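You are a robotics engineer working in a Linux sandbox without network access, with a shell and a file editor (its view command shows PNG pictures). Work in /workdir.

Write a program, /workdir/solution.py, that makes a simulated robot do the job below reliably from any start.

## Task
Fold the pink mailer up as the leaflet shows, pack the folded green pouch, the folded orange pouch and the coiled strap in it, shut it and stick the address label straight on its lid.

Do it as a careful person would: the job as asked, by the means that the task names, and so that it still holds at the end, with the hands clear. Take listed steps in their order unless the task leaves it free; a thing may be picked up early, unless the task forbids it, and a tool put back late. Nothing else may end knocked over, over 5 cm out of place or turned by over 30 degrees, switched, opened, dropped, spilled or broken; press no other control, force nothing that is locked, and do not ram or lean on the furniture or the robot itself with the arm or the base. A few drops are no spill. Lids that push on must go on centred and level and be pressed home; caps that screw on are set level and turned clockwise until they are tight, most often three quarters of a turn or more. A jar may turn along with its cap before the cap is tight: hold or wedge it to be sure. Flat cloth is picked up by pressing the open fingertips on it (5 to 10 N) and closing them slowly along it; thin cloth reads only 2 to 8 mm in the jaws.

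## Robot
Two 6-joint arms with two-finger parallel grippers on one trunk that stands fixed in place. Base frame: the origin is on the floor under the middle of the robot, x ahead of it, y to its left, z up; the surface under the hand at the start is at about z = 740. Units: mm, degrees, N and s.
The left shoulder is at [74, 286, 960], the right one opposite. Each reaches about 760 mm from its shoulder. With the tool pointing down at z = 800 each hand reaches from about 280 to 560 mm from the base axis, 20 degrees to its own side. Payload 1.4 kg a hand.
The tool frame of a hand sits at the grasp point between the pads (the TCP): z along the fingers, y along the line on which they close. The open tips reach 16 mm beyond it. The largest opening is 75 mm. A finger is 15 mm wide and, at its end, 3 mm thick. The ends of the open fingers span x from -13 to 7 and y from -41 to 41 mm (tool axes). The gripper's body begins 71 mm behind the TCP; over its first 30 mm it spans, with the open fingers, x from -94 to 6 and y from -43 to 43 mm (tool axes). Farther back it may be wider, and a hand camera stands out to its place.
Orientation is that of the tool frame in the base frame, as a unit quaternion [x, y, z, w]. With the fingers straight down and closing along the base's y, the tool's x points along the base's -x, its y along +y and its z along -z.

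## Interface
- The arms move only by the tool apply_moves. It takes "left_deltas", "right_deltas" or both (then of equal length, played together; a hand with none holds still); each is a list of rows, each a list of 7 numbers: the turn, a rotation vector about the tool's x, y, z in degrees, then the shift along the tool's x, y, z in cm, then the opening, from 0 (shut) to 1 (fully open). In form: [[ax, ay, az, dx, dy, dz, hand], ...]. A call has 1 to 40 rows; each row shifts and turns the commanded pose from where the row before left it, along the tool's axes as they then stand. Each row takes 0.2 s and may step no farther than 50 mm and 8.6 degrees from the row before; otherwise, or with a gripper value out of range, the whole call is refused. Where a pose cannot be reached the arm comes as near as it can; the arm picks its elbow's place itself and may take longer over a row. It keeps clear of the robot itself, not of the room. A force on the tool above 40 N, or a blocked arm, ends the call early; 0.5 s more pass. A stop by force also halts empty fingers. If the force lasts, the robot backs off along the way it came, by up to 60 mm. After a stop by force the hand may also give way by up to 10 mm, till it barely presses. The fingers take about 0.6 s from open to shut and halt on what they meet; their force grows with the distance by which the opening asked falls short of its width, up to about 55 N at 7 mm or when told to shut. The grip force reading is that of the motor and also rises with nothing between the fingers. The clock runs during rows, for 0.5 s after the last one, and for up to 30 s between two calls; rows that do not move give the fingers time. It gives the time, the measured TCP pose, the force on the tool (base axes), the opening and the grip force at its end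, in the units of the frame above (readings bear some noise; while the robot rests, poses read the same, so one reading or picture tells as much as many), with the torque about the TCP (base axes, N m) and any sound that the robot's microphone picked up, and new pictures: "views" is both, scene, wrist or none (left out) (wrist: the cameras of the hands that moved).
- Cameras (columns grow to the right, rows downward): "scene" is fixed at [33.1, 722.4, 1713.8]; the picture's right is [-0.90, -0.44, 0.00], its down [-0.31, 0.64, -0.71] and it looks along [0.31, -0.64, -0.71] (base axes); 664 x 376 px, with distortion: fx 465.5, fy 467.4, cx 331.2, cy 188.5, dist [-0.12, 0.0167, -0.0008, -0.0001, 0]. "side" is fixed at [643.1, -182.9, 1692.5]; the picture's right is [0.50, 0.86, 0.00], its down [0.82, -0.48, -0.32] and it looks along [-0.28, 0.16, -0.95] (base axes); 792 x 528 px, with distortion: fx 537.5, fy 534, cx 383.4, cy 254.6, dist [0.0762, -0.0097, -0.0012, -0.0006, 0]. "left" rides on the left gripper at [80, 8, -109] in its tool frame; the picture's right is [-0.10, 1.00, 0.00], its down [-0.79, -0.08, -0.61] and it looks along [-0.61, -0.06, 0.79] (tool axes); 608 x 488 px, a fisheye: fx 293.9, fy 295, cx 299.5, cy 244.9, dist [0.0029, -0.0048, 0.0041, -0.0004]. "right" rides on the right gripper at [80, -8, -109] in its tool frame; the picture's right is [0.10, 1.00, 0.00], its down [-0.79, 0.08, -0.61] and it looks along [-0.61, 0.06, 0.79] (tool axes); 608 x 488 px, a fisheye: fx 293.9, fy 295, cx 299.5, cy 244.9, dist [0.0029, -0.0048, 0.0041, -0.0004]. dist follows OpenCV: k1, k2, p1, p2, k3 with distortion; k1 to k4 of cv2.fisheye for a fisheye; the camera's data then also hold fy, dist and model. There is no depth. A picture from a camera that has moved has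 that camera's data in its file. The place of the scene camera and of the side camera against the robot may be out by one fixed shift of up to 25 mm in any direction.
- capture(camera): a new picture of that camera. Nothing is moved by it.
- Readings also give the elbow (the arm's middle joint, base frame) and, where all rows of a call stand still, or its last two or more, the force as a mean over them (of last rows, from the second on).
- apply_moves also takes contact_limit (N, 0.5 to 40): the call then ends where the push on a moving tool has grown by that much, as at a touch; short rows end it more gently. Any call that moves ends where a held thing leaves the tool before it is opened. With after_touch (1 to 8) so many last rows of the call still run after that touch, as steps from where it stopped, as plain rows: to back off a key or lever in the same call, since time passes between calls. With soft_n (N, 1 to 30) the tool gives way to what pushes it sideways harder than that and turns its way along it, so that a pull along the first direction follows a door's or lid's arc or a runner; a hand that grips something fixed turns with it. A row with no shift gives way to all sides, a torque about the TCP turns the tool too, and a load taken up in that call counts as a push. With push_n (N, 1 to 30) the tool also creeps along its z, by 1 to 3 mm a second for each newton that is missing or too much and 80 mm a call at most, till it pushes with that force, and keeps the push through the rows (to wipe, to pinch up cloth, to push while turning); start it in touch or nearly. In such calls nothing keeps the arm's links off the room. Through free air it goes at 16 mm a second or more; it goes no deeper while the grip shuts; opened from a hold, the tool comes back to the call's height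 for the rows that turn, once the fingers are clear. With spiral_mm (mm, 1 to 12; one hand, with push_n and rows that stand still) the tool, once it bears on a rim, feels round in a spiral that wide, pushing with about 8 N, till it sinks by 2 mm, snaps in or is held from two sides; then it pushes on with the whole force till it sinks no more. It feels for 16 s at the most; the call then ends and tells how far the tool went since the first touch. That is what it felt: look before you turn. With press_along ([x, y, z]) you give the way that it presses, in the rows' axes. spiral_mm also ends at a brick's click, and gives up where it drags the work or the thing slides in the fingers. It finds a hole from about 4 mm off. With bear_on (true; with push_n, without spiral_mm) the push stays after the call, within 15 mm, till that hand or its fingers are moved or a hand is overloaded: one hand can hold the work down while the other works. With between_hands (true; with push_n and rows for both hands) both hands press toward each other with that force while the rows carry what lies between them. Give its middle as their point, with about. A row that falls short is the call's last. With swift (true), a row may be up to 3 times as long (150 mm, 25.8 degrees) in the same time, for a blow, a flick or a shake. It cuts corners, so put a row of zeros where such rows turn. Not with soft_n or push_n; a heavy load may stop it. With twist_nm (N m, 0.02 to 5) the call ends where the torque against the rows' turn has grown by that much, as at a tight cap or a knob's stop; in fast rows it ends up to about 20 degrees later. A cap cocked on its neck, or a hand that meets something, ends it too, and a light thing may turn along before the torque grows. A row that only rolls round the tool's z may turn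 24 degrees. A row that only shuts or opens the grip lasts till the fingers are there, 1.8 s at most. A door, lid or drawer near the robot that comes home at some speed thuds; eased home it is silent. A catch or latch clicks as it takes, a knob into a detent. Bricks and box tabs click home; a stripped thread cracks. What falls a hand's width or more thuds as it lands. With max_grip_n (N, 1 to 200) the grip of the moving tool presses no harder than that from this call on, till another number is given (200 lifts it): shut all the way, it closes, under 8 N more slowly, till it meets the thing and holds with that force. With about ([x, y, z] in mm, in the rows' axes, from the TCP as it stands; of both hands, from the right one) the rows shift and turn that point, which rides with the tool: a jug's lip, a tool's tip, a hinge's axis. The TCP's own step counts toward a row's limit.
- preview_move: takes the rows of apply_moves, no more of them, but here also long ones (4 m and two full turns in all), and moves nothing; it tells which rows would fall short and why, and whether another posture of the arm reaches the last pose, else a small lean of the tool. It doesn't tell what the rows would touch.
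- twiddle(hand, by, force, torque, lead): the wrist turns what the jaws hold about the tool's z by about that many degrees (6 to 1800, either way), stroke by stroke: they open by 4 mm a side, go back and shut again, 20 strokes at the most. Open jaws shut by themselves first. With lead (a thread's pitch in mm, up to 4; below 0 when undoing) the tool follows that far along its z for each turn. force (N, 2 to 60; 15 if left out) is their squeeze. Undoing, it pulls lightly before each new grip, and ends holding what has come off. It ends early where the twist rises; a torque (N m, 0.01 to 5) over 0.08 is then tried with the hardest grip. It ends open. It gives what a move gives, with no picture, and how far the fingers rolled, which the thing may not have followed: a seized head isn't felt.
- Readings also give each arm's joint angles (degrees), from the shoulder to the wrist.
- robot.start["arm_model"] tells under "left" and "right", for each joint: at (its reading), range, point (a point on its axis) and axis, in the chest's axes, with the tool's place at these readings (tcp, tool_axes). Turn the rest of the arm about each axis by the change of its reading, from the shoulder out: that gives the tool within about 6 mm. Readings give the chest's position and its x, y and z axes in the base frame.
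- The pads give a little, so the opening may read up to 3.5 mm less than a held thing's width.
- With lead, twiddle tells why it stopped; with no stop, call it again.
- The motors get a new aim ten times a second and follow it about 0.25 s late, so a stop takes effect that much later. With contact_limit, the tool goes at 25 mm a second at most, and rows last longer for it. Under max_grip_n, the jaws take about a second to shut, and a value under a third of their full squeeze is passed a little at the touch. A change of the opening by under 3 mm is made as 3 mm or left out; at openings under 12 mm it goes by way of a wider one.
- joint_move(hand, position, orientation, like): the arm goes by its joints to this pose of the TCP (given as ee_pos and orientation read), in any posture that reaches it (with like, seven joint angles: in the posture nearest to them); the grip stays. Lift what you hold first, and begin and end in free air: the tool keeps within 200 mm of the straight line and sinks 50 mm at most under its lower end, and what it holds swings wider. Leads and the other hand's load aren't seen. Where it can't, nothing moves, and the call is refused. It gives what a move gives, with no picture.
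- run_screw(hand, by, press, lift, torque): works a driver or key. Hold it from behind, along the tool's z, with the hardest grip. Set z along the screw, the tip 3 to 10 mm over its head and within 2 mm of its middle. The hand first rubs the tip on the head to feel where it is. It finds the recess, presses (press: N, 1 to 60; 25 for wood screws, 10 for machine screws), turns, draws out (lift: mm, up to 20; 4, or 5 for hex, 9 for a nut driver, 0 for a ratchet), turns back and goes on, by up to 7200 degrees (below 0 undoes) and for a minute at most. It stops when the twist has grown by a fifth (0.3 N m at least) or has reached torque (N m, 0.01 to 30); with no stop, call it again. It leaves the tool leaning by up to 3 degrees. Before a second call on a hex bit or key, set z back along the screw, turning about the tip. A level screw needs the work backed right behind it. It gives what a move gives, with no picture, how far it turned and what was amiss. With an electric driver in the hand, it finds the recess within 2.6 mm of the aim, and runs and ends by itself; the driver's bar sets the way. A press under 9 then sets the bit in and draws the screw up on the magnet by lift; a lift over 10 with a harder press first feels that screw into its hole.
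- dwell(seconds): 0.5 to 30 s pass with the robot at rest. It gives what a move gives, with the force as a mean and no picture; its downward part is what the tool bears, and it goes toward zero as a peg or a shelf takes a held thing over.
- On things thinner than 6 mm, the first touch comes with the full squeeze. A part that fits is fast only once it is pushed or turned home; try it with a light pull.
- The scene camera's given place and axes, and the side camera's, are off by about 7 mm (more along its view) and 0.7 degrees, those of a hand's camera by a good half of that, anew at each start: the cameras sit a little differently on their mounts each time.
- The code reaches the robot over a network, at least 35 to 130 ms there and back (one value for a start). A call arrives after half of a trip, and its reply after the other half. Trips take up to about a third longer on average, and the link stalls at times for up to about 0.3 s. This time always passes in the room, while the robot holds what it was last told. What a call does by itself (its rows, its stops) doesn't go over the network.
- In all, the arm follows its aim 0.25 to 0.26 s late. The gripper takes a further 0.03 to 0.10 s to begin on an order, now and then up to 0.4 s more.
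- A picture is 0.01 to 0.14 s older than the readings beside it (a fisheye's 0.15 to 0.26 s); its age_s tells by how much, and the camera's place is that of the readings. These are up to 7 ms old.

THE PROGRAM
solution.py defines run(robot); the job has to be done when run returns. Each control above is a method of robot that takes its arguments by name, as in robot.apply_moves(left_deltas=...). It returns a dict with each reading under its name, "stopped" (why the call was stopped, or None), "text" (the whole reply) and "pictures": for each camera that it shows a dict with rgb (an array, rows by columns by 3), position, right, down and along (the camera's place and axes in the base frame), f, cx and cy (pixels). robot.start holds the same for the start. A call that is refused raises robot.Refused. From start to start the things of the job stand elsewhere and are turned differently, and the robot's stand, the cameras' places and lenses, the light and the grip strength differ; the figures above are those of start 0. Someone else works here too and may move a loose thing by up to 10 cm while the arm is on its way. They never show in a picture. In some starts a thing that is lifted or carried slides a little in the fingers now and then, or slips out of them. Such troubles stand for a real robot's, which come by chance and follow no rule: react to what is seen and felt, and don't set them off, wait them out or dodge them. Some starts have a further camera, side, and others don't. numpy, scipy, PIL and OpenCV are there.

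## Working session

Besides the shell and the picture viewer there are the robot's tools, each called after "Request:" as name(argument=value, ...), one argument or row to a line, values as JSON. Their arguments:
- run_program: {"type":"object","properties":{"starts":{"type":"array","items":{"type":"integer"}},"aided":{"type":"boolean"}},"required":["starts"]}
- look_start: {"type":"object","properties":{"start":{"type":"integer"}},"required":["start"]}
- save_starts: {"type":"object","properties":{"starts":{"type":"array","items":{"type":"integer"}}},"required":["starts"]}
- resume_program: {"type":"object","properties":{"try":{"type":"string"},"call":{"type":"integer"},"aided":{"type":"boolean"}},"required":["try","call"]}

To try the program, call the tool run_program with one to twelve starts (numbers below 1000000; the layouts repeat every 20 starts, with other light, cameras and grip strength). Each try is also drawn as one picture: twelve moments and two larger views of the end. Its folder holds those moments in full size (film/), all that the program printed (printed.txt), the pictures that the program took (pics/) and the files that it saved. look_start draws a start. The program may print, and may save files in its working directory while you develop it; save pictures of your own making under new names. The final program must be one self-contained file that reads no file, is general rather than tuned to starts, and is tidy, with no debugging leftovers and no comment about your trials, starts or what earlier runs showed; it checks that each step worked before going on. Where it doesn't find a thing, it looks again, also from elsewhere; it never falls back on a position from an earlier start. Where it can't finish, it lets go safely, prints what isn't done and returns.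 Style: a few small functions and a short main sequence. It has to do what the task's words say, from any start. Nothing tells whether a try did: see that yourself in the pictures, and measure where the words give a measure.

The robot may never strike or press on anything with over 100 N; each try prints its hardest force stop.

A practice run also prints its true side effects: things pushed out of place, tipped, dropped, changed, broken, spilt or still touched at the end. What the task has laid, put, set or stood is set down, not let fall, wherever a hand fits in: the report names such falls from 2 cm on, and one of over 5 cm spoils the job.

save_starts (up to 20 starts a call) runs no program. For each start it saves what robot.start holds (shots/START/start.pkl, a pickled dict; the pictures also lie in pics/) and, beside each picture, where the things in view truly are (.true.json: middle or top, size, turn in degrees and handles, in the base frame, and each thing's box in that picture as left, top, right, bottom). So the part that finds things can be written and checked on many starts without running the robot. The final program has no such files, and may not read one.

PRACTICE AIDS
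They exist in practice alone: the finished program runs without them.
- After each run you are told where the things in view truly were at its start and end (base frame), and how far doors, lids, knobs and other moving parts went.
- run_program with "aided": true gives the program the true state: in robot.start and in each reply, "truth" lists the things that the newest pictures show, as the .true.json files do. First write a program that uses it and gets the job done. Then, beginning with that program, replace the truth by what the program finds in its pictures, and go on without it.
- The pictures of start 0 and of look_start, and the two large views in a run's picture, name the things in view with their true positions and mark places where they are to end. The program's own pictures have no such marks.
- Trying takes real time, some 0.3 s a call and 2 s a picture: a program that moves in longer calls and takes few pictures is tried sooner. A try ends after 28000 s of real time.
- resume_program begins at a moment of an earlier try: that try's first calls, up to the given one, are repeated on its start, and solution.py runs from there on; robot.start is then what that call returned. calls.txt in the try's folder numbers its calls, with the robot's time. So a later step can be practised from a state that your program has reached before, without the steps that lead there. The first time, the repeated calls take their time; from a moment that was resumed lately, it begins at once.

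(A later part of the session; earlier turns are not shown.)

```bash
cd /workdir; cat src/a_base.py
```

```text
"""Fold the pink mailer, pack the pouches and the strap in it, shut it and label it.

Lengths are mm, angles degrees, forces N. The mailer's frame has its origin under the middle
of the base, u along the front wall to the right, v toward the lid and z up. Way points are
written for the right hand (side 1) and mirrored for the left one (side -1).
"""
import itertools
import re
from collections import namedtuple

import cv2
import numpy as np

TABLE = 740.0
CARD = 2.7
RIGHT, LEFT = 1, -1
FRONT, BACK = -1, 1
X, Y, Z = np.eye(3)
OUT, NEAR = X, -Y
TIP = np.array([0.0, 0.0, 16.0])

Way = namedtuple("Way", "pose gap load")
NO_LOAD = np.zeros(6)


class Trouble(Exception):
    """A step did not go as it should."""


# ---------------------------------------------------------------- geometry

def unit(v):
    return np.asarray(v, float) / np.linalg.norm(v)


def polar(angle):
    return np.array([np.cos(np.radians(angle)), np.sin(np.radians(angle))])


def rot(axis, angle):
    return cv2.Rodrigues(axis * np.radians(angle))[0]


def rotvec(R):
    sine = np.array([R[2, 1] - R[1, 2], R[0, 2] - R[2, 0], R[1, 0] - R[0, 1]]) / 2
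    if np.linalg.norm(sine) < 1e-3 and np.trace(R) > 0:
        return np.degrees(sine)
    return np.degrees(cv2.Rodrigues(np.ascontiguousarray(R))[0].ravel())


def pose(R=np.eye(3), p=(0, 0, 0)):
    T = np.eye(4)
    T[:3, :3], T[:3, 3] = R, p
    return T


def inv(T):
    return pose(T[:3, :3].T, -T[:3, :3].T @ T[:3, 3])


def place(T, points):
    return np.asarray(points, float) @ T[:3, :3].T + T[:3, 3]


def hinge(point, axis, angle):
    R = rot(axis, angle)
    return pose(R, point - R @ point)


def nudge(x):
    """The pose made of a shift x[:3] and a rotation vector x[3:6]."""
    return pose(rot(x[3:6], 1), x[:3])


def blend(A, B, t):
    R = A[:3, :3] @ rot(rotvec(A[:3, :3].T @ B[:3, :3]), t)
    return pose(R, A[:3, 3] * (1 - t) + B[:3, 3] * t)


def apart(A, B):
    """Distance and angle between two poses."""
    return np.linalg.norm(A[:3, 3] - B[:3, 3]), np.linalg.norm(rotvec(A[:3, :3].T @ B[:3, :3]))


def flat(x, y, yaw, z=TABLE):
    return pose(rot(Z, yaw), (x, y, z))


def yaw_of(T):
    return np.degrees(np.arctan2(T[1, 0], T[0, 0]))


def aim(along, camera):
    """Tool axes with the fingers along one direction and the camera's side toward another."""
    z = unit(along)
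    x = unit(camera - z * np.dot(camera, z))
    return np.column_stack([x, np.cross(z, x), z])


def lean(inward, forward=0):
    """Finger direction that leans toward -u and toward +v by these angles."""
    return unit([-np.tan(np.radians(inward)), np.tan(np.radians(forward)), -1])


def slant(angle, bearing):
    """Finger direction that leans by an angle, toward -u at bearing 0 and toward +v at 90."""
    c, s = polar(angle)
    return np.array([-s * polar(bearing)[0], s * polar(bearing)[1], -c])


def rectangle(u0, u1, v0, v1):
    return [(u0, v0), (u1, v0), (u1, v1), (u0, v1)]


def rim(corners, step, z=0.0):
    """Points all round a polygon."""
    corners = np.array(corners, float)
    points = np.vstack([np.linspace(a, b, int(np.linalg.norm(b - a) / step) + 1, endpoint=False)
                        for a, b in zip(corners, np.roll(corners, -1, 0))])
    return np.column_stack([points, np.full(len(points), z)])


def regress(errors, x, prior, sigma, tolerance):
    """One Gauss-Newton step that discounts errors beyond the tolerance."""
    now = errors(x)
    J = np.column_stack([(errors(x + step) - now) / 0.01 for step in np.eye(len(x)) * 0.01])
    change = np.zeros(len(x))
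    for widen in (4, 2, 1, 1, 1):
        weighted = J.T / (1 + ((now + J @ change) / (tolerance * widen)) ** 2) ** 2
        change = -np.linalg.solve(weighted @ J + np.diag(sigma ** -2.0), weighted @ now + (x - prior) / sigma ** 2)
    return x + change, now + J @ change


# ---------------------------------------------------------------- the mailer

def mirrored(half):
    return half + [(-u, v) for u, v in half[::-1]]


def mailer_panels():
    """Each panel of the flat blank: its parent, a point on its crease, the crease's axis, its corners."""
    ear = [(92.4, 59.5), (140, 59.5), (144, 63.5), (144, 99.5), (120, 113), (92.4, 115)]
    wing = [(85, 121), (97.5, 123.5), (109, 131), (120, 142.5), (135.7, 165), (135.7, 202), (85, 220)]
    panels = {
        "base": (None, (0, 0), X, rectangle(-95.7, 95.7, -56.6, 56.6)),
        "front": ("base", (0, -56.6), -X, mirrored([(3, -107), (7, -109.5), (10, -116.6), (93.5, -116.6), (93.5, -56.6)])),
        "back": ("base", (0, 56.6), X, rectangle(-93.5, 93.5, 56.6, 117.3)),
        "lid": ("back", (0, 117.3), X, rectangle(-85, 85, 117.3, 227.1)),
        "tuck": ("lid", (0, 227.1), X, mirrored([(80, 227.1), (80, 260), (78, 269), (74, 275.5), (68, 279.5), (60, 281)])),
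    }
    for s in (RIGHT, LEFT):
        for name, parent, crease, corners in (
                ("outer", "base", 95.7, rectangle(95.7, 156.8, -57.6, 57.6)),
                ("top", ("outer", s), 156.8, rectangle(156.8, 163.6, -53, 53)),
                ("inner", ("top", s), 163.6, [(163.6, -53), (222, -50.3), (222, 50.3), (163.6, 53)]),
                ("front ear", "front", 92.4, [(u, -v) for u, v in ear]),
                ("back ear", "back", 92.4, ear),
                ("wing", "lid", 85, wing)):
            panels[name, s] = (parent, (s * crease, 0), -s * Y, [(s * u, v) for u, v in corners])
    return panels


PANELS = mailer_panels()
RIMS = {name: rim(panel[3], 8, CARD / 2) for name, panel in PANELS.items()}
CREASES = list(PANELS)[1:]
FLAT = dict.fromkeys(CREASES, 0.0)
WALL = {FRONT: "front", BACK: "back"}
WALL_FOOT = np.array([56.6, CARD / 2])
LID_HINGE = np.array([56.6, 62.1])
LID_LENGTH = 109.8


def panel_frames(angles):
    frames = {"base": np.eye(4)}
    for name in CREASES:
        parent, (u, v), axis, _ = PANELS[name]
        frames[name] = frames[parent]
        if angles[name]:
            frames[name] = frames[parent] @ hinge(np.array([u, v, CARD / 2]), axis, angles[name])
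    return frames


def panel_rims(angles):
    frames = panel_frames(angles)
    return [place(frames[name], RIMS[name]) for name in PANELS]


# ---------------------------------------------------------------- the arms

JOINTS = [0, 1, 3, 4, 5, 6]
LEAST_ELBOW = 28.0
GIVE = 57.3 / np.array([72, 72, 68, 10.3, 10.5, 10])
LINK_MASS = np.array([1.3, 1.0, 0.4, 0.35, 0.7])
# An arm's errors: joint offsets, tool pose, base pose, sag of five joints under their own weight.
ERROR_MEAN = np.r_[np.zeros(18), 0.05, 0, 0.6, 0.5, 0]
ERROR_SIGMA = np.array([2.0] * 6 + [3] * 3 + [0.5] * 3 + [3] * 3 + [1] * 3 + [0.1, 0.1, 0.5, 0.5, 0.5])


def read_pose(reading, name):
    q = unit(reading[name + "_orientation"])
    K = np.cross(np.eye(3), q[:3])
    return pose(np.eye(3) + 2 * q[3] * K + 2 * K @ K, reading[name + "_ee_pos"])


def camera_pose(picture):
    u, _, v = np.linalg.svd(np.column_stack([picture["right"], picture["down"], picture["along"]]))
    return pose(u @ v, picture["position"])


def block(*choices):
    return list(itertools.product(*choices))


def hand_parts(gap):
    """Convex parts of a hand in its tool frame; the camera comes last."""
    parts = []
    for s in (1, -1):
        ends = [block((-7, 7), (s * gap / 2, s * (gap / 2 + 3)), (16,)),
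                block((-33, 7), (s * gap / 2, s * (gap / 2 + 7)), (-9,)),
                block((-94, 7), (s * gap / 2, s * (gap / 2 + 28)), (-50, -70))]
        parts += [ends[0] + ends[1], ends[1] + ends[2]]
    return parts + [block((-94, 7), (-50, 50), (-62, -105)), block((-80, -8), (-40, 40), (-105, -200)),
                    block((0, 105), (-25, 25), (-100, -135))]


class Arm:
    """One arm's kinematics, its errors as far as they are known, and what it was last told."""

    def __init__(self, start, side):
        self.side, self.name = side, "right" if side == RIGHT else "left"
        model = start["arm_model"][self.name]
        chest = pose(np.array(start["chest axes"]).T, start["chest position"])
        self.zero, self.limits = np.array(model["at"])[JOINTS], np.array(model["range"])[JOINTS]
        self.limits[2, 0] = LEAST_ELBOW
        self.points = place(chest, np.array(model["point"])[JOINTS])
        self.axes = np.array([unit(chest[:3, :3] @ model["axis"][j]) for j in JOINTS])
        self.tool = self.command = read_pose(start, self.name)
        self.mount = self.camera = inv(self.tool) @ camera_pose(start["pictures"][self.name])
        self.errors = ERROR_MEAN
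        self.joints = self.zero
        self.gap = min(75.0, start[self.name + "_finger_gap"])
        self.goal = Way(self.true_pose(), self.gap, NO_LOAD)

    def forward(self, q):
        """The tool's pose, and a point on each joint's axis with its direction."""
        T, points, axes = np.eye(4), [], []
        for point, axis, angle in zip(self.points, self.axes, q - self.zero):
            points.append(place(T, point))
            axes.append(T[:3, :3] @ axis)
            T = T @ hinge(point, axis, angle)
        return T @ self.tool, np.array(points), np.array(axes)

    def inverse(self, T, q=None):
        """Joint angles for a pose, and how far they stay from their limits (below 0: out of reach)."""
        if q is None:
            wrist = place(T, (-44, 0, -166)) - self.points[0]
            q = np.array([self.side * np.degrees(np.arctan2(wrist[1], wrist[0])), 30, 90, 50, 90, 0])
            q[5] = self.side * rotvec(self.forward(q)[0][:3, :3].T @ T[:3, :3])[2]
        weight = np.array([1, 1, 1, 3, 3, 3.0])
        for _ in range(25):
            now, points, axes = self.forward(q)
            error = np.r_[T[:3, 3] - now[:3, 3], rotvec(T[:3, :3] @ now[:3, :3].T)] * weight
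            if np.abs(error).max() < 0.05:
                break
            J = np.vstack([np.radians(np.cross(axes, now[:3, 3] - points)).T, axes.T]) * weight[:, None]
            step = np.linalg.solve(J.T @ J + 0.05 * np.eye(6), J.T @ error)
            if q[2] < LEAST_ELBOW - 7 and step[2] < 0:
                J[:, 2] = 0
                step = np.linalg.solve(J.T @ J + 0.05 * np.eye(6), J.T @ error)
            q = q + step * min(1, 20 / np.abs(step).max())
            q[2] = max(q[2], LEAST_ELBOW - 8)
        margin = np.minimum(q - self.limits[:, 0], self.limits[:, 1] - q).min()
        return q, margin if np.abs(error).max() < 1 else -99

    def weight_torques(self, q):
        T, points, axes = self.forward(q)
        centres = np.vstack([(points[1:4] + points[2:5]) / 2, points[5], place(T, (-40, 0, -100))])
        levers = np.array([LINK_MASS[j:] @ (centres[j:] - points[j + 1]) for j in range(5)]) / 1000
        return np.r_[0, (axes[1:] * np.cross(levers, -9.81 * Z)).sum(1)]

    @staticmethod
    def base_error(errors):
        centre = pose(p=(350, 0, TABLE))
        return centre @ nudge(errors[12:18]) @ inv(centre)

    def true_pose(self, q=None, errors=None, torques=None):
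        """Where the tool really is when the joints read q."""
        q = self.joints if q is None else q
        errors = self.errors if errors is None else errors
        torques = self.weight_torques(q) if torques is None else torques
        bent = q + errors[:6] + np.r_[0, errors[18:]] * torques
        return self.base_error(errors) @ self.forward(bent)[0] @ nudge(errors[6:12])

    def joints_for(self, way, q):
        """The joint angles to ask for, so that the soft arm is at the way point and bears its load."""
        bent = self.inverse(inv(self.base_error(self.errors)) @ way.pose @ inv(nudge(self.errors[6:12])), q)[0]
        q = bent - self.errors[:6]
        q = q - np.r_[0, self.errors[18:]] * self.weight_torques(q)
        if way.load.any():
            _, points, axes = self.forward(bent)
            levers = np.cross(axes, way.pose[:3, 3] - points)
            give = GIVE * (levers @ way.load[:3] / 1000 + axes @ way.load[3:])
            shift, turn = np.linalg.norm(np.radians(give) @ levers), np.linalg.norm(give @ axes)
            q = q + give / max(1, np.abs(give).max() / 12.8, shift / 138, turn / 26)
        return q

    def nearest(self, q):
        """The pose of these joint angles; beyond their limits, the most like it with the fingertips in place."""
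        want, (low, high) = self.forward(q)[0], (self.limits + (1.5, -1.5)).T
        free, q = (low < q) & (q < high), np.clip(q, low, high)
        for _ in range(0 if free.all() else 5):
            now, points, axes = self.forward(q)
            error = np.r_[place(want, TIP) - place(now, TIP), 0.3 * rotvec(want[:3, :3] @ now[:3, :3].T)]
            J = np.vstack([np.radians(np.cross(axes, place(now, TIP) - points)).T, 0.3 * axes.T]) * free
            q = np.clip(q + np.linalg.solve(J.T @ J + 0.02 * np.eye(6), J.T @ error), low, high)
        return self.forward(q)[0]

    def reaches(self, way, margin=8):
        """Whether the hand can take this way point, clear of the trunk."""
        x, _, z = place(way.pose, np.vstack(hand_parts(way.gap))).T
        return (x > np.where(z < 855, 168, 125)).all() and self.inverse(way.pose)[1] > margin

    def solids(self, gap):
        """Convex parts of the hand, the wrist and the forearm, where they are now."""
        T = self.true_pose()
        _, points, _ = self.forward(self.joints)
        cube = np.array(block((-1, 1), (-1, 1), (-1, 1)))
        links = [np.vstack([a + 42 * cube, b + 42 * cube])
                 for a, b in ((points[2], points[3]), (points[3], place(T, (-44, 0, -175))))]
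        return links + [place(T, part) for part in hand_parts(gap)]
```

```bash
cd /workdir; cat src/c_job.py
```

```text
# ---------------------------------------------------------------- moving and looking

def wrench(T, force, point=TIP):
    """A force at a point of the hand, as force and torque about the tool."""
    return np.r_[force, np.cross(T[:3, :3] @ point / 1000, force)]


def unloaded(way):
    return way._replace(load=NO_LOAD)


def raised(way, height):
    return way._replace(pose=pose(p=height * Z) @ way.pose, load=NO_LOAD)


def withdrawn(way, distance):
    return way._replace(pose=way.pose @ pose(p=-distance * Z), load=NO_LOAD)


class Job:
    """The robot, and all that is known about the things on the table."""

    def __init__(self, robot):
        self.robot, self.reading = robot, robot.start
        self.arms = {s: Arm(robot.start, s) for s in (RIGHT, LEFT)}
        self.box, self.angles, self.fixed = None, dict(FLAT), set()
        self.sightings, self.views, self.things = [], [], {}
        self.done, self.clicks = set(), 0
        self.table = self.stations = None

    def call(self, control, **arguments):
        try:
            reply = getattr(self.robot, control)(**arguments)
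        except self.robot.Refused as refusal:
            raise Trouble(f"{control} was refused: {refusal}")
        self.reading = {**self.reading, **reply}
        self.clicks += sum(line.count("click") for line in reply["text"].split("\n") if line.startswith("heard"))
        for arm in self.arms.values():
            rough = np.array(self.reading[arm.name + "_joint angles"])[JOINTS]
            arm.joints = arm.inverse(read_pose(self.reading, arm.name), rough)[0]
        return reply

    def gap(self, s):
        return self.reading[self.arms[s].name + "_finger_gap"]

    def tip(self, s):
        """Where the fingertips are in the mailer's frame, mirrored for the left hand."""
        return place(inv(self.box) @ self.arms[s].true_pose(), TIP) * (s, 1, 1)

    def way(self, s, point, along, camera=NEAR, gap=0, force=(0, 0, 0), pad=None, depth=0, share=1, frame=None):
        """A way point with the fingertips at a point; with pad, the one fingertip on that side."""
        frame, mirror = self.box if frame is None else frame, np.array([s, 1.0, 1.0])
        R, tip = aim(mirror * along, mirror * camera), TIP - depth * Z
        if pad is not None:
            tip = tip + Y * gap / 2 * np.sign(R[:, 1] @ (mirror * pad))
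        T = frame @ pose(R, mirror * point - R @ tip)
        return Way(T, gap, wrench(T, frame[:3, :3] @ (mirror * force), tip * (1, share, 1)))

    def move(self, routes, speed=150, spin=38, **options):
        """Take one or both hands through their way points."""
        aims, joints = [], {s: self.arms[s].joints for s in routes}
        for ways in zip(*routes.values()):
            legs = {s: (self.arms[s].goal, way) for s, way in zip(routes, ways)}
            count = int(np.ceil(max(max(*np.divide(apart(a.pose, b.pose), (speed / 5, spin / 5)),
                                        np.linalg.norm(b.load[:3] - a.load[:3]) / 3, 0.5) for a, b in legs.values()) - 1e-6))
            for t in np.arange(1, count + 1) / count:
                aims.append({})
                for s, (a, b) in legs.items():
                    arm = self.arms[s]
                    arm.goal = Way(blend(a.pose, b.pose, t), a.gap + (b.gap - a.gap) * t, a.load + (b.load - a.load) * t)
                    joints[s] = arm.joints_for(arm.goal, joints[s])
                    aims[-1][s] = arm.nearest(joints[s]), arm.goal.gap
        self.play(aims, options)

    def bridge(self, aims):
        """Put aims in between wherever one row cannot get from one to the next."""
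        last, rows = {s: arm.command for s, arm in self.arms.items()}, []
        for aimed in aims:
            count = int(max(np.divide(apart(last[s], T), (48, 8.4)).max() for s, (T, _) in aimed.items())) + 1
            rows += [{s: (blend(last[s], T, k / count), gap) for s, (T, gap) in aimed.items()} for k in range(1, count + 1)]
            last.update({s: T for s, (T, _) in aimed.items()})
        return rows

    def play(self, aims, options):
        """Send the aims as rows; go on after a harmless stop or a row that fell short."""
        hitches = 0
        while aims:
            aims, rows = self.bridge(aims), {}
            for aimed in aims[:40]:
                for s, (T, gap) in aimed.items():
                    arm = self.arms[s]
                    step, arm.command, arm.gap = inv(arm.command) @ T, T, gap
                    row = [*rotvec(step[:3, :3]), *step[:3, 3] / 10, np.clip(gap / 75, 0, 1)]
                    rows.setdefault(arm.name + "_deltas", []).append([float(x) for x in row])
            reply = self.call("apply_moves", **rows, **options)
            fault = re.search(r"(?:stopped in|out of reach[^\n]*?) row (\d+)", reply["text"])
            if not fault and not reply["stopped"]:
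                aims = aims[40:]
                continue
            wanted = {s: (arm.command, arm.gap) for s, arm in self.arms.items()}
            for s, arm in self.arms.items():
                if reply["stopped"]:
                    arm.command = read_pose(self.reading, arm.name)
                elif s in aims[0] and not self.take_bearings(arm):
                    arm.command = aims[int(fault.group(1)) - 1][s][0]
            hitches += 1
            if not fault or hitches > 6 or reply["stopped"] and "left the tool" not in reply["stopped"]:
                raise Trouble(reply["stopped"] or "a pose is out of reach")
            row = int(fault.group(1)) - 1 if reply["stopped"] else int(fault.group(1)) + hitches - 1
            aims = [{**wanted, **aimed} if reply["stopped"] else aimed for aimed in aims[row:] or aims[-1:] * (hitches < 2)]

    def take_bearings(self, arm):
        """Make the measured pose the commanded one, if the robot allows it."""
        measured = read_pose(self.reading, arm.name)
        try:
            self.call("joint_move", hand=arm.name, position=list(self.reading[arm.name + "_ee_pos"]),
                      orientation=list(self.reading[arm.name + "_orientation"]),
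                      like=list(self.reading[arm.name + "_joint angles"]))
        except Trouble:
            return False
        arm.command = measured
        return True

    def go(self, s, *ways, **options):
        self.move({s: ways}, **options)

    def travel(self, s, way, **options):
        """Go to a way point in free air, turning the way that the joints can follow."""
        arm = self.arms[s]
        start, end = arm.inverse(arm.goal.pose, arm.joints)[0], arm.inverse(way.pose)[0]
        between = [pose(arm.forward(start + (end - start) * t)[0][:3, :3], blend(arm.goal.pose, way.pose, t)[:3, 3])
                   for t in ((1 / 3, 2 / 3) if apart(arm.goal.pose, way.pose)[1] > 60 else ())]
        self.go(s, *[Way(T, way.gap, NO_LOAD) for T in between], way, speed=220, spin=41, **options)

    def push(self, s, ways, speed=50, share=1.0, spin=35):
        """Move one hand while the other, which holds the mailer down, takes up the sideways push."""
        holder = self.arms[-s].goal

        def counter(way):
            side = -share * way.load[:2]
            side = side * min(1, 6 / (np.linalg.norm(side) + 1e-6))
            return holder._replace(load=wrench(holder.pose, np.r_[side, holder.load[2]]))

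        self.move({s: ways, -s: [counter(way) for way in ways]}, speed, spin)

    def catch_up(self, *sides):
        """Push sideways a little harder till the fingertips have made up what friction held them back."""
        for _ in range(4):
            lags = {s: (place(self.arms[s].goal.pose, TIP) - place(self.arms[s].true_pose(), TIP)) * (1, 1, 0) for s in sides}
            if max(np.linalg.norm(lag) for lag in lags.values()) < 7:
                return
            goals = {s: self.arms[s].goal for s in sides}
            self.move({s: [goal._replace(load=goal.load + wrench(goal.pose, 1.5 * lags[s] / max(np.linalg.norm(lags[s]), 10)))] * 2
                       for s, goal in goals.items()})

    def wait(self, seconds, s=RIGHT):
        self.go(s, *[self.arms[s].goal] * int(seconds * 5))

    def view(self, s):
        """A picture from a hand's camera, once the arm has come to rest."""
        arm, other = self.arms[s], self.arms[-s]
        for _ in range(8):
            before = arm.true_pose()
            self.wait(0.2, s)
            if np.divide(apart(before, arm.true_pose()), (1.2, 0.25)).max() < 1:
                break
        picture = self.call("capture", camera=arm.name)["pictures"][arm.name]
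        return View(picture, arm.true_pose() @ arm.camera, arm.solids(self.gap(s))[2:-2] + other.solids(self.gap(-s)))

    def fixed_views(self):
        solids = [part for s, arm in self.arms.items() for part in arm.solids(self.gap(s))]
        pictures = [self.call("capture", camera=name)["pictures"][name]
                    for name in ("scene", "side") if name in self.robot.start["pictures"]]
        return [View(picture, camera_pose(picture), solids) for picture in pictures]

    def rest_way(self, s):
        """Beside the mailer, out of the other hand's way, with the camera on it."""
        x, y = self.box[:2, 3]
        v, z, leaning, gap = (-25, 190, 40, 75) if "tray" in self.done else (max(min(0, 310 - x), -70), 140, 35, 0)
        along = slant(leaning, np.degrees(np.arctan2(20 - v, 170)))
        return self.way(s, (175, v, z), along, -along * (1, 1, 0), gap, frame=flat(x, y, -90))

    def rest(self, s):
        way = self.rest_way(s)
        distance, angle = apart(self.arms[s].goal.pose, way.pose)
        if distance > 25 or angle > 10:
            self.travel(s, way, max_grip_n=200)

    def look(self, s, unsure=None):
        """From the hand's place of rest, measure where the mailer is and how far its creases are folded."""
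        unsure = unsure or {}
        wider = {n: (a - 30, a + 30) for n, a in self.angles.items() if a and n not in self.fixed}
        for side, steps, swing in ((s, ((8, 2), (3, 1)), unsure), (s, ((28, 4), (12, 1), (5, 1)), {**wider, **unsure}),
                                   (-s, ((28, 4), (12, 1), (5, 1)), {**wider, **unsure})):
            if side != s and self.arms[side].goal.load.any():
                break
            self.rest(side)
            view = self.view(side)
            box, angles = search_mailer(view, self.box, self.angles, swing, steps)
            loose = [n for n in CREASES if (angles[n] or n in swing) and n not in self.fixed]
            _, box, angles, count, share = fit_outline(view, box, angles, loose, (1.0, 0.25), 20.0, (10, 6, 4, 3))
            if count > 50 and share > 0.6:
                self.box, self.angles = box, angles
                return
        raise Trouble("the mailer is not seen clearly")

    def let_go(self):
        """Unload both hands, free what they pinch and draw them back from the work."""
        for s, arm in self.arms.items():
            arm.goal = Way(arm.true_pose(), arm.gap, NO_LOAD)
        for s, arm in sorted(self.arms.items(), key=lambda item: -item[1].goal.pose[2, 3]):
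            self.take_bearings(arm)
            if self.box is None or apart(arm.goal.pose, self.rest_way(s).pose)[0] < 30:
                continue
            loose = arm.goal._replace(gap=min(75, self.gap(s) + 12) if self.gap(s) > 1.5 else 0)
            self.go(s, loose, loose, loose, withdrawn(loose, 50), speed=60, max_grip_n=200)
            u, v, z = self.tip(s)
            self.go(s, raised(arm.goal, max(0, 125 - z)), speed=80)
            if v > 35 and u < 190:
                self.go(s, arm.goal._replace(pose=pose(p=s * (190 - u) * self.box[:3, 0]) @ arm.goal.pose), speed=80)
            self.rest(s)


def until(job, what, done, step, *arguments, tries=3):
    """Do a step till it has worked; after trouble, let go and look anew."""
    for _ in range(tries):
        if done():
            return
        try:
            step(job, *arguments)
        except Trouble as trouble:
            print(f"{what}: {trouble}")
            job.let_go()
            job.look(RIGHT, {n: (a - 60, a + 60) for n, a in job.angles.items() if a and n not in job.fixed})
    if not done():
        raise Trouble(f"could not {what}")


# ---------------------------------------------------------------- getting to know the table

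def park(job, s):
    job.travel(s, job.way(s, (400, 0, 210), -Z, gap=75, frame=flat(310, 0, -90)))


def viewpoints(job, s, count):
    """Varied way points from which the camera sees the flat blank behind the open fingers."""
    arm, random, ways = job.arms[s], np.random.default_rng(len(job.sightings)), []
    sight = unit(TIP - arm.mount[:3, 3])
    for roll in np.linspace(95, -25, count):
        for attempt in range(200):
            target = place(job.box, (random.uniform(-70, 70), random.uniform(0, 150), 0))
            bearing = np.degrees(np.arctan2(*(target - arm.points[0])[1::-1]))
            R = (rot(Z, bearing) @ rot(Y, random.uniform(-45, 8)) @ rot(X, random.uniform(-30, 30))
                 @ rot(Z, s * (roll + random.uniform(-1, 1) * attempt / 2)) @ np.diag([-1.0, 1, -1]))
            ray = R @ sight
            tip = target - ray * random.uniform(95, 170) / max(-ray[2], 0.01)
            way = Way(pose(R, tip - R @ TIP), 75, NO_LOAD)
            hand = place(way.pose, np.vstack(hand_parts(75)))
            if ray[2] < -0.5 and hand[:, 0].max() < 560 and (s * hand[:, 1]).max() < 270 and arm.reaches(way):
                ways.append(way)
                break
    return ways


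def solve_errors(job, sightings):
    """Both arms' errors and the blank's places that explain the sightings best; also how far each is off."""
    arms, size = list(job.arms.values()), len(ERROR_MEAN)
    places = {key: box for _, _, _, key, box in sightings}
    torques = [job.arms[s].weight_torques(q) for s, q, *_ in sightings]

    def errors(x):
        own = dict(zip(job.arms, x[:2 * size].reshape(2, -1)))
        boxes = {key: box @ flat(*d, 0) for (key, box), d in zip(places.items(), x[2 * size:].reshape(-1, 3))}
        misses = [inv(boxes[key] @ eye @ inv(job.arms[s].camera)) @ job.arms[s].true_pose(q, own[s], torque)
                  for (s, q, eye, key, _), torque in zip(sightings, torques)]
        return np.concatenate([np.r_[miss[:3, 3], 4 * rotvec(miss[:3, :3])] for miss in misses])

    prior = np.r_[ERROR_MEAN, ERROR_MEAN, np.zeros(3 * len(places))]
    sigma = np.r_[ERROR_SIGMA, ERROR_SIGMA, np.full(3 * len(places), 50.0)]
    x = prior
    for tolerance in (50, 10, 4):
        x, left = regress(errors, x, prior, sigma, tolerance)
    for arm, own in zip(arms, x[:2 * size].reshape(2, -1)):
        arm.errors = own
        arm.goal = arm.goal._replace(pose=arm.true_pose())
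    job.box = list(places.values())[-1] @ flat(*x[-3:], 0)
    return np.abs(left).reshape(-1, 6).max(1)


def calibrate(job):
    """Learn the arms' errors from pictures of the flat blank, which has to lie still meanwhile."""
    for _ in range(3):
        sightings, views, key = [], [], job.reading["time_s"]
        for s, count in ((RIGHT, 5), (LEFT, 5), (RIGHT, 1)):
            park(job, -s)
            for way in viewpoints(job, s, count):
                job.travel(s, way)
                view = job.view(s)
                box, _ = search_mailer(view, job.box, FLAT, {}, ((30, 4), (14, 1), (6, 1)))
                eye, box, _, agree, share = fit_outline(view, box, FLAT, [], (15.0, 4.0), 0.01, (28, 20, 12, 8, 5, 4))
                if agree > 60 and share > 0.75:
                    job.box = box
                    sightings.append((s, job.arms[s].joints, inv(box) @ eye, key, box))
                    views.append(view)
        if min(sum(s == side for s, *_ in sightings) for side in job.arms) < 3:
            continue
        job.views = job.views[-20:] + list(zip(views, sightings))
        for s, arm in job.arms.items():
            arm.camera = find_mount(arm, [view for view, sighting in job.views if sighting[0] == s])
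        if solve_errors(job, job.sightings + sightings)[-len(sightings):].max() < 6:
            job.sightings += sightings
            for view, (s, q, *_) in job.views:
                view.camera = job.arms[s].true_pose(q) @ job.arms[s].camera
            return
    raise Trouble("could not measure the blank")


def overview(job, s, offsets, x=400):
    """Pictures of the table from high up on the hand's own side."""
    views = []
    for u in offsets:
        job.travel(s, job.way(s, (u, 0, 230), lean(np.interp(u, (20, 220), (16, 0)), 12), (0.85, -0.5, 0), gap=75, frame=flat(x, 0, -90)), max_grip_n=200)
        views.append(job.view(s))
    return views


def locate(job, name, views=()):
    """Find a thing anywhere on the table: in these views, else in new ones from elsewhere."""
    s = LEFT if name == "label" else RIGHT
    for more in (lambda: views, lambda: overview(job, s, (240, 420), 440), job.fixed_views, lambda: overview(job, s, (560, 330), 340)):
        seen = more()
        score, where = find_exactly(name, seen, flat(450, -300 * s, 0), 400) if seen else (0, None)
        if score > 0.4:
            job.things[name] = where
            return
    raise Trouble(f"could not find the {name}")


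def survey(job):
    """Find the blank, calibrate on it, then find the other things and the free part of the table."""
    views = [View(picture, camera_pose(picture)) for picture in job.robot.start["pictures"].values()]
    for s in sorted(job.arms, key=lambda s: s * job.arms[s].goal.pose[1, 3]):
        park(job, s)
    score, job.box = find("mailer", views + job.fixed_views(), flat(380, 0, 0), 320, 8)
    if score < 0.25:
        score, job.box = find("mailer", overview(job, RIGHT, (100, 300)), flat(380, 0, 0), 320, 8)
    if score < 0.25:
        raise Trouble("could not find the mailer")
    calibrate(job)
    seen = {}
    for s, offsets in ((RIGHT, (20, 220, 420, 600)), (LEFT, (200, 400))):
        seen[s] = overview(job, s, offsets)
        park(job, s)
    for name in (*ITEMS, "label"):
        locate(job, name, seen[LEFT if name == "label" else RIGHT])
    job.table = Table(seen[RIGHT] + seen[LEFT] + [view for view, _ in job.views], job.box, job.things)
```

```bash
cd /workdir; cat src/f_close.py
```

```text
# ---------------------------------------------------------------- the lid

def lid_frame(lid):
    return hinge(np.r_[0, LID_HINGE], X, lid)


def lid_point(lid, radius, off=0):
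    """(v, z) of a point on the lid, this far from its hinge and off its outer face."""
    return LID_HINGE + radius * polar(lid + 90) + off * polar(lid)


def tuck_point(lid, tuck, radius, off):
    return lid_point(lid, LID_LENGTH) + radius * polar(lid + tuck + 90) + off * polar(lid + tuck)


def fold_wing(job, s):
    def at(angle, off=5, force=0, radius=38):
        c, n = polar(angle)
        radial, onward = np.array([c, -n, 0]), np.array([-n, -c, 0])
        point = place(lid_frame(job.angles["lid"] + c * force * 4), np.r_[85, LID_HINGE] + 54 * Z + radius * radial - off * onward)
        along = slant(np.interp(angle, (0, 150), (52, 56)), np.interp(angle, (-20, 0, 70, 160), (0, 8, 45, 85)))
        return job.way(s, point, along, force=force * onward)
    grab(job, -s)
    job.travel(s, at(90, 90, radius=60))
    job.go(s, at(0, 26, radius=95), at(0, 24))
    job.push(s, [at(a, 5, min(2.8, a / 8)) for a in range(0, 161, 10)], 70)
    job.wait(2.5, s)
    job.push(s, [at(a) for a in (135, 110, 85, 65)] + [at(60, 30, radius=80)], 90, 1.2)
    job.angles["wing", s] = 93
    ungrab(job, -s)
    job.rest(-s)
    job.look(s, {("wing", s): (0, 110), "lid": (-25, 25)})


def drag(job, box):
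    """Slide the tray by its front wall."""
    grab(job, LEFT)
    way = unloaded(job.arms[LEFT].goal)
    job.go(LEFT, way, way._replace(pose=box @ inv(job.box) @ way.pose), speed=50, spin=15)
    job.box = box
    ungrab(job, LEFT)
    job.rest(LEFT)
    job.look(RIGHT)


def crease_tuck(job):
    """Pinch the tuck and turn it about its crease."""
    def at(tuck, lid, gap=0, moment=0, back=0):
        frame = lid_frame(job.angles["lid"] + lid) @ hinge(np.array([0, 56.6, 171.9]), X, tuck)
        way = job.way(RIGHT, place(frame, (58, 56.6, 203.9 + back)), frame[:3, :3] @ lean(20), OUT, gap, (0, moment / 0.11, 0))
        lever = (place(job.box @ frame, (58, 56.6, 171.9)) - place(way.pose, TIP)) / 1000
        return way._replace(load=way.load + np.r_[0, 0, 0, job.box[:3, 0] * moment + np.cross(lever, way.load[:3])])
    grab(job, LEFT)
    job.travel(RIGHT, job.way(RIGHT, (150, -20, 250), lean(20, 35), OUT, 60))
    job.go(RIGHT, at(45, -15, 60, back=75), at(25, -3, 60, back=45), at(20, 0, 60))
    job.go(RIGHT, *[at(20, 0)] * 5, max_grip_n=15)
    if job.gap(RIGHT) > 0.8:
        job.push(RIGHT, [at(tuck, lid, moment=0.19) for tuck, lid in ((40, -3), (65, -8), (88, -16), (108, -26))], 100, 1, 30)
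        job.wait(2)
        job.push(RIGHT, [at(85, -10, moment=0.08), at(65, -3), at(65, -3, 40), at(65, -3, 40, back=45)], 100, 1, 30)
    else:
        job.go(RIGHT, at(20, 0, 60), at(25, -3, 60, back=45), at(45, -15, 60, back=75))
    job.go(RIGHT, job.way(RIGHT, (140, -50, 230), lean(25, 35), OUT), max_grip_n=200)
    ungrab(job, LEFT)
    job.rest(LEFT)
    job.look(RIGHT, {"tuck": (0, 110), "lid": (-25, 25)})


def nose(job, lid, tuck, force, forward, off=2.5, radius=12, u=10, inward=18, gap=30, tilt=0):
    """The fingertip nearer the robot on the tuck's outer face."""
    R = rot(X, forward)
    return job.way(RIGHT, (u, *tuck_point(lid, tuck, radius, off)), R @ lean(inward), R @ OUT, gap,
                   -force * np.r_[0, polar(tilt)[::-1]], -Y)


def bend_tuck(job):
    """Press the tuck far over, so that it stays square to the lid."""
    def at(lid, tuck, force, off=3.5, radius=40):
        lid += lean_back
        return nose(job, lid, tuck, force, np.interp(lid + tuck, (60, 150), (25, 62)), off, radius, 35, 22, 0, 90 - lid - tuck)
    start, lean_back = job.angles["tuck"], job.angles["lid"] + 4
    grab(job, LEFT)
    job.travel(RIGHT, job.way(RIGHT, (140, -40, 235), lean(25, 35), OUT))
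    job.go(RIGHT, at(-4, start, 0, 30, 50), at(-4, start, 0, 12))
    job.push(RIGHT, [at(np.interp(a, (58, 80, 100, 150), (-4, 5, 3, -13)), a, min(4.6, (a - start) * 0.09))
                     for a in np.linspace(start, 155, 11)])
    job.wait(2.5)
    job.push(RIGHT, [at(-6, 130, 1), at(-4, 105, 0), at(-4, 85, 0), at(-4, 80, 0, 20)], 70)
    job.go(RIGHT, job.way(RIGHT, (140, -40, 215), lean(25, 35), OUT))
    ungrab(job, LEFT)
    job.rest(LEFT)
    job.look(RIGHT, {"tuck": (30, 120), "lid": (-25, 25)})
    job.done.add("tuck")


def shut_lid(job):
    """Lower the lid with one finger on it and one on the tuck, steer the tuck inside, and press the lid home."""
    def wedge(lid, tuck, on_lid, on_tuck, force, off=2.5):
        a, b = lid_point(lid, LID_LENGTH - on_lid, off), tuck_point(lid, tuck, on_tuck, off)
        R = rot(X, np.degrees(np.arctan2(*(a - b)[::-1])))
        return job.way(RIGHT, (10, *(a + b) / 2), R @ lean(18), R @ OUT, np.linalg.norm(a - b), (0, 0, -force))

    def top(lid, force, forward=-5, off=2.5):
        return job.way(RIGHT, (10, *lid_point(lid, LID_LENGTH - 30, off)), rot(X, forward) @ lean(18), OUT, 50, (0, 0, -force), Y)

    lid, tuck = job.angles["lid"], job.angles["tuck"]
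    if lid < 25:
        job.travel(RIGHT, job.way(RIGHT, (130, -10, 215), lean(20, 22), OUT, 30))
        job.go(RIGHT, nose(job, lid, tuck, 0, 22, 18))
        job.go(RIGHT, nose(job, lid, tuck, 0, 22), nose(job, lid + 3, tuck + 4, 5, 21, tilt=14),
               nose(job, max(10, lid + 8), tuck + 10, 5, 17, tilt=10), nose(job, max(20, lid + 10), tuck + 8, 4.3, 11, tilt=3), speed=30)
        job.go(RIGHT, nose(job, max(30, lid + 12), tuck + 5, 3.2, 5), wedge(42, tuck + 3, 20, 20, 2.4), wedge(50, tuck + 3, 20, 20, 2), speed=40)
    else:
        way = wedge(min(lid, 55), tuck, 34, 34, 0, 6)
        job.travel(RIGHT, withdrawn(way, 60))
        job.go(RIGHT, way, speed=60)
    job.go(RIGHT, wedge(50, tuck, 34, 34, 1, 4), wedge(50, tuck, 36, 36, 1.5), speed=30)
    job.go(RIGHT, wedge(52, 105, 36, 36, 1.8), wedge(54, 118, 36, 36, 1.8), speed=30)
    job.go(RIGHT, wedge(62, 118, 35, 33, 2.2), wedge(69, 114, 35, 29, 2.2), speed=30)
    job.go(RIGHT, wedge(72, 112, 35, 28, 3.2), wedge(77, 106, 33, 21, 3.4), speed=20)
    job.go(RIGHT, top(77, 3.2, 20), top(78, 3.2, 0), speed=20)
    job.go(RIGHT, top(84, 3.5), top(90, 4), speed=20)
    job.go(RIGHT, top(90, 14), speed=30)
    job.wait(1.5)
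    job.go(RIGHT, top(90, 0), top(90, 0, off=75))
    job.angles.update(lid=90, tuck=90)
    job.look(RIGHT, {"lid": (0, 92), "tuck": (30, 120)})


def close_mailer(job):
    """Fold the wings and the tuck in, and shut the lid."""
    for s in (LEFT, RIGHT):
        until(job, "fold a wing", lambda: job.angles["wing", s] > 78, fold_wing, s)
    until(job, "move the tray up", lambda: job.box[0, 3] > 402, drag, flat(422, job.box[1, 3], -90))
    until(job, "crease the tuck", lambda: job.angles["tuck"] > 35, crease_tuck)
    until(job, "fold the tuck", lambda: "tuck" in job.done and job.angles["tuck"] > 68, bend_tuck)
    until(job, "shut the lid", lambda: job.angles["lid"] > 85, shut_lid, tries=4)
    job.angles.update({"lid": 90, "tuck": 90, ("wing", RIGHT): 90, ("wing", LEFT): 90})
    job.fixed.update(CREASES)


# ---------------------------------------------------------------- the label

LABEL_PLACE = flat(19, 0, 0, 0)
LID_TOP = 63.0
Pinch = namedtuple("Pinch", "camera pitch turn")


def label_way(job, frame, pinch, v, z, gap=0):
    """The left hand at the near end of a label, one finger over it and one under."""
    R = rot(X, -pinch.pitch) @ rot(Z, pinch.turn)
    return job.way(LEFT, (0, v, z), R @ Y, R @ (pinch.camera * X), gap, frame=frame)


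def press_way(job, u, v, z, force=0, box=None):
    return job.way(RIGHT, (u, v, z), lean(35, -5), OUT, force=(0, 0, -force), frame=box)


def plan_label(job):
    """A pinch that reaches the label on its feeder, and a pose of the mailer in which it reaches the lid."""
    left, right = job.arms[LEFT], job.arms[RIGHT]
    pinches = [Pinch(*p) for p in block((1, -1), (32, 37, 42), (0, 10, -10, 20, -20))]
    pinches = [p for p in pinches if all(left.reaches(label_way(job, job.things["label"], p, v, z), 4) for v, z in ((-29, 75), (-50, 100)))]
    moves = block((0, 20, 40, 60, 80), (0, -8, -16, -24, -32, -40, 8, 16))

    def cost(option):
        pinch, (ahead, turn) = option
        return (pinch.pitch - 32) / 4 + abs(pinch.turn) / 4 + ahead / 30 + abs(turn) / 8 + (ahead > 0 or turn != 0)

    for pinch, (ahead, turn) in sorted(itertools.product(pinches, moves), key=cost):
        box = job.box @ flat(0, ahead + abs(turn) * 1.2, turn, 0)
        if (job.table.intrusion([(-110, 130, -60, 80)], box) == 0 and right.reaches(press_way(job, 25, 35, LID_TOP, box=box), 6)
                and all(left.reaches(label_way(job, box @ LABEL_PLACE, pinch, v, z), 7) for v, z in ((-15, 115), (-27, 68), (-50, 72)))):
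            return pinch, box
    raise Trouble("the label cannot be brought to the lid")


def push_mailer(job):
    """Push the shut mailer by its front wall with both hands, to where the label can be laid on it."""
    box = plan_label(job)[1]

    def both(*steps):
        return {s: [job.way(s, (78, v, z), lean(24, 18), OUT, frame=frame) for v, z, frame in steps] for s in job.arms}

    job.move(both((-78, 105, job.box), (-76, 28, job.box)))
    job.move(both(*[(-60, 28, blend(job.box, box, t)) for t in np.linspace(0, 1, 4)], (-57, 28, box)), 50, 15)
    job.box = box
    job.move(both((-76, 30, box), (-78, 105, box)))
    job.rest(LEFT)
    job.look(RIGHT)


def see_label(job):
    """Measure the label on its feeder from close above."""
    for _ in range(3):
        label = job.things["label"]
        toward = (job.arms[LEFT].points[0] - label[:3, 3]) * (1, 1, 0)
        ways = (job.way(LEFT, (back, 0, 165), lean(leaning), OUT, 75, frame=flat(*label[:2, 3], np.degrees(np.arctan2(toward[1], toward[0])) + 180 + turn))
                for turn in (0, -35, -70) for leaning, back in ((10, 10), (25, 55), (40, 100)))
        way = next((way for way in ways if job.arms[LEFT].reaches(way, 6)), None)
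        if way:
            job.travel(LEFT, way, max_grip_n=200)
            score, job.things["label"] = find_exactly("label", [job.view(LEFT)], label, 130)
            if score > 0.4 and apart(label, job.things["label"])[0] < 40:
                return
        if not way or score < 0.4:
            locate(job, "label")
    raise Trouble("the label is not seen clearly")


def take_label(job, pinch):
    """Pinch the end that hangs over the feeder and peel the label off."""
    def at(v, z, gap=0):
        return label_way(job, job.things["label"], pinch, v, z, gap)
    job.travel(LEFT, at(-45, 140, 24))
    job.go(LEFT, at(-52, 82, 24))
    job.go(LEFT, at(-45, 76, 24), at(-29, 75, 24), speed=40)
    job.go(LEFT, *[at(-29, 75)] * 5, max_grip_n=30)
    job.go(LEFT, at(-31, 90), at(-35, 115), speed=20)
    job.go(LEFT, at(-35, 150), speed=40)


def above_label(job, u):
    return job.way(RIGHT, (u, 60, 160), lean(0, 20), gap=75)


def label_in_hand(job, pinch):
    """How the label hangs in the fingers over the lid, seen by the other hand, against how it should."""
    job.go(RIGHT, above_label(job, 19))
    frame = job.box @ LABEL_PLACE @ pose(rot(X, -pinch.pitch - 4), (0, -15, 125)) @ flat(0, 29, 0, -LOOKS["label"].height)
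    score, seen = find("label", [job.view(RIGHT)], frame, 24, 1, np.arange(-30, 31, 1), 1)
    job.go(RIGHT, above_label(job, 170))
    if score < 0.3:
        raise Trouble("the label is not in the fingers")
    return inv(frame) @ seen


def stick_label(job):
    """Lay the label on the lid far end first, hold it there while the fingers let go, and press it on."""
    see_label(job)
    pinch, _ = plan_label(job)
    take_label(job, pinch)
    frame = job.box @ LABEL_PLACE

    def at(v, z, gap=0):
        return label_way(job, frame, pinch, v, z, gap)

    job.travel(RIGHT, above_label(job, 170))
    job.travel(LEFT, at(-15, 150))
    job.go(LEFT, at(-15, 125))
    slip = label_in_hand(job, pinch)
    frame = frame @ inv(flat(slip[0, 3], np.clip(slip[1, 3], -6, 6), yaw_of(slip), 0))
    job.travel(RIGHT, press_way(job, 130, 40, 110))
    job.go(LEFT, at(-15, 108), speed=60)
    job.go(LEFT, at(-15, 101 + (pinch.pitch - 32)), at(-21, 88), at(-26, 76), at(-27, 68), speed=20)
    job.done.add("label laid")
    job.go(RIGHT, press_way(job, 25, 25, 90), press_way(job, 25, 25, 70))
    job.go(RIGHT, press_way(job, 25, 25, 61), press_way(job, 25, 25, 61, 8), speed=30)
    job.go(LEFT, at(-26, 70, 8), at(-25, 72, 12), at(-25, 72, 12), at(-52, 72, 12), speed=20)
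    job.go(LEFT, at(-45, 125, 12))
    job.rest(LEFT)
    for u, v in ((0, 30), (38, 30), (19, 0), (0, -30), (38, -30)):
        job.go(RIGHT, raised(job.arms[RIGHT].goal, 0), raised(job.arms[RIGHT].goal, 12), press_way(job, u, v, 72),
               press_way(job, u, v, 62), press_way(job, u, v, 61, 7), speed=45)
    release(job, RIGHT, 70)
    job.look(RIGHT)


def label_is_on(job):
    """Whether the label is seen lying straight on the lid."""
    if "label laid" not in job.done:
        return False
    job.travel(RIGHT, job.way(RIGHT, (50, 0, 140), lean(15), OUT, 75))
    plane = job.box @ LABEL_PLACE @ pose(p=(0, 0, LID_TOP - LOOKS["label"].height))
    score, seen = find("label", [job.view(RIGHT)], plane, 30, 1.5, np.arange(-30, 31, 1.5), 1)
    job.rest(RIGHT)
    if score < 0.3 or abs(yaw_of(inv(plane) @ seen)) > 10:
        raise Trouble("the label does not lie straight on the lid")
    return True


def label_mailer(job):
    """Stick the address label on the lid."""
    until(job, "bring the mailer within reach", lambda: apart(plan_label(job)[1], job.box)[0] < 1, push_mailer)
    until(job, "stick the label on", lambda: label_is_on(job), stick_label)


def pack(job):
    """Pack the green pouch, the orange pouch and the strap."""
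    for name in ITEMS:
        until(job, f"pack the {name}", lambda: name in job.done, pack_item, name, tries=4)


STAGES = (survey, make_room, fold_walls, fold_sides, pack, close_mailer, label_mailer)


def run(robot):
    cv2.setNumThreads(1)
    job, left = Job(robot), list(STAGES)
    try:
        while left:
            left[0](job)
            left.pop(0)
        print("The mailer is folded, packed, shut and labelled.")
    except Trouble as trouble:
        print(f"Stopped: {trouble}. Not done: {', '.join(stage.__name__.replace('_', ' ') for stage in left)}.")
        try:
            job.let_go()
        except Trouble as further:
            print(f"The hands could not be drawn back fully: {further}.")
```

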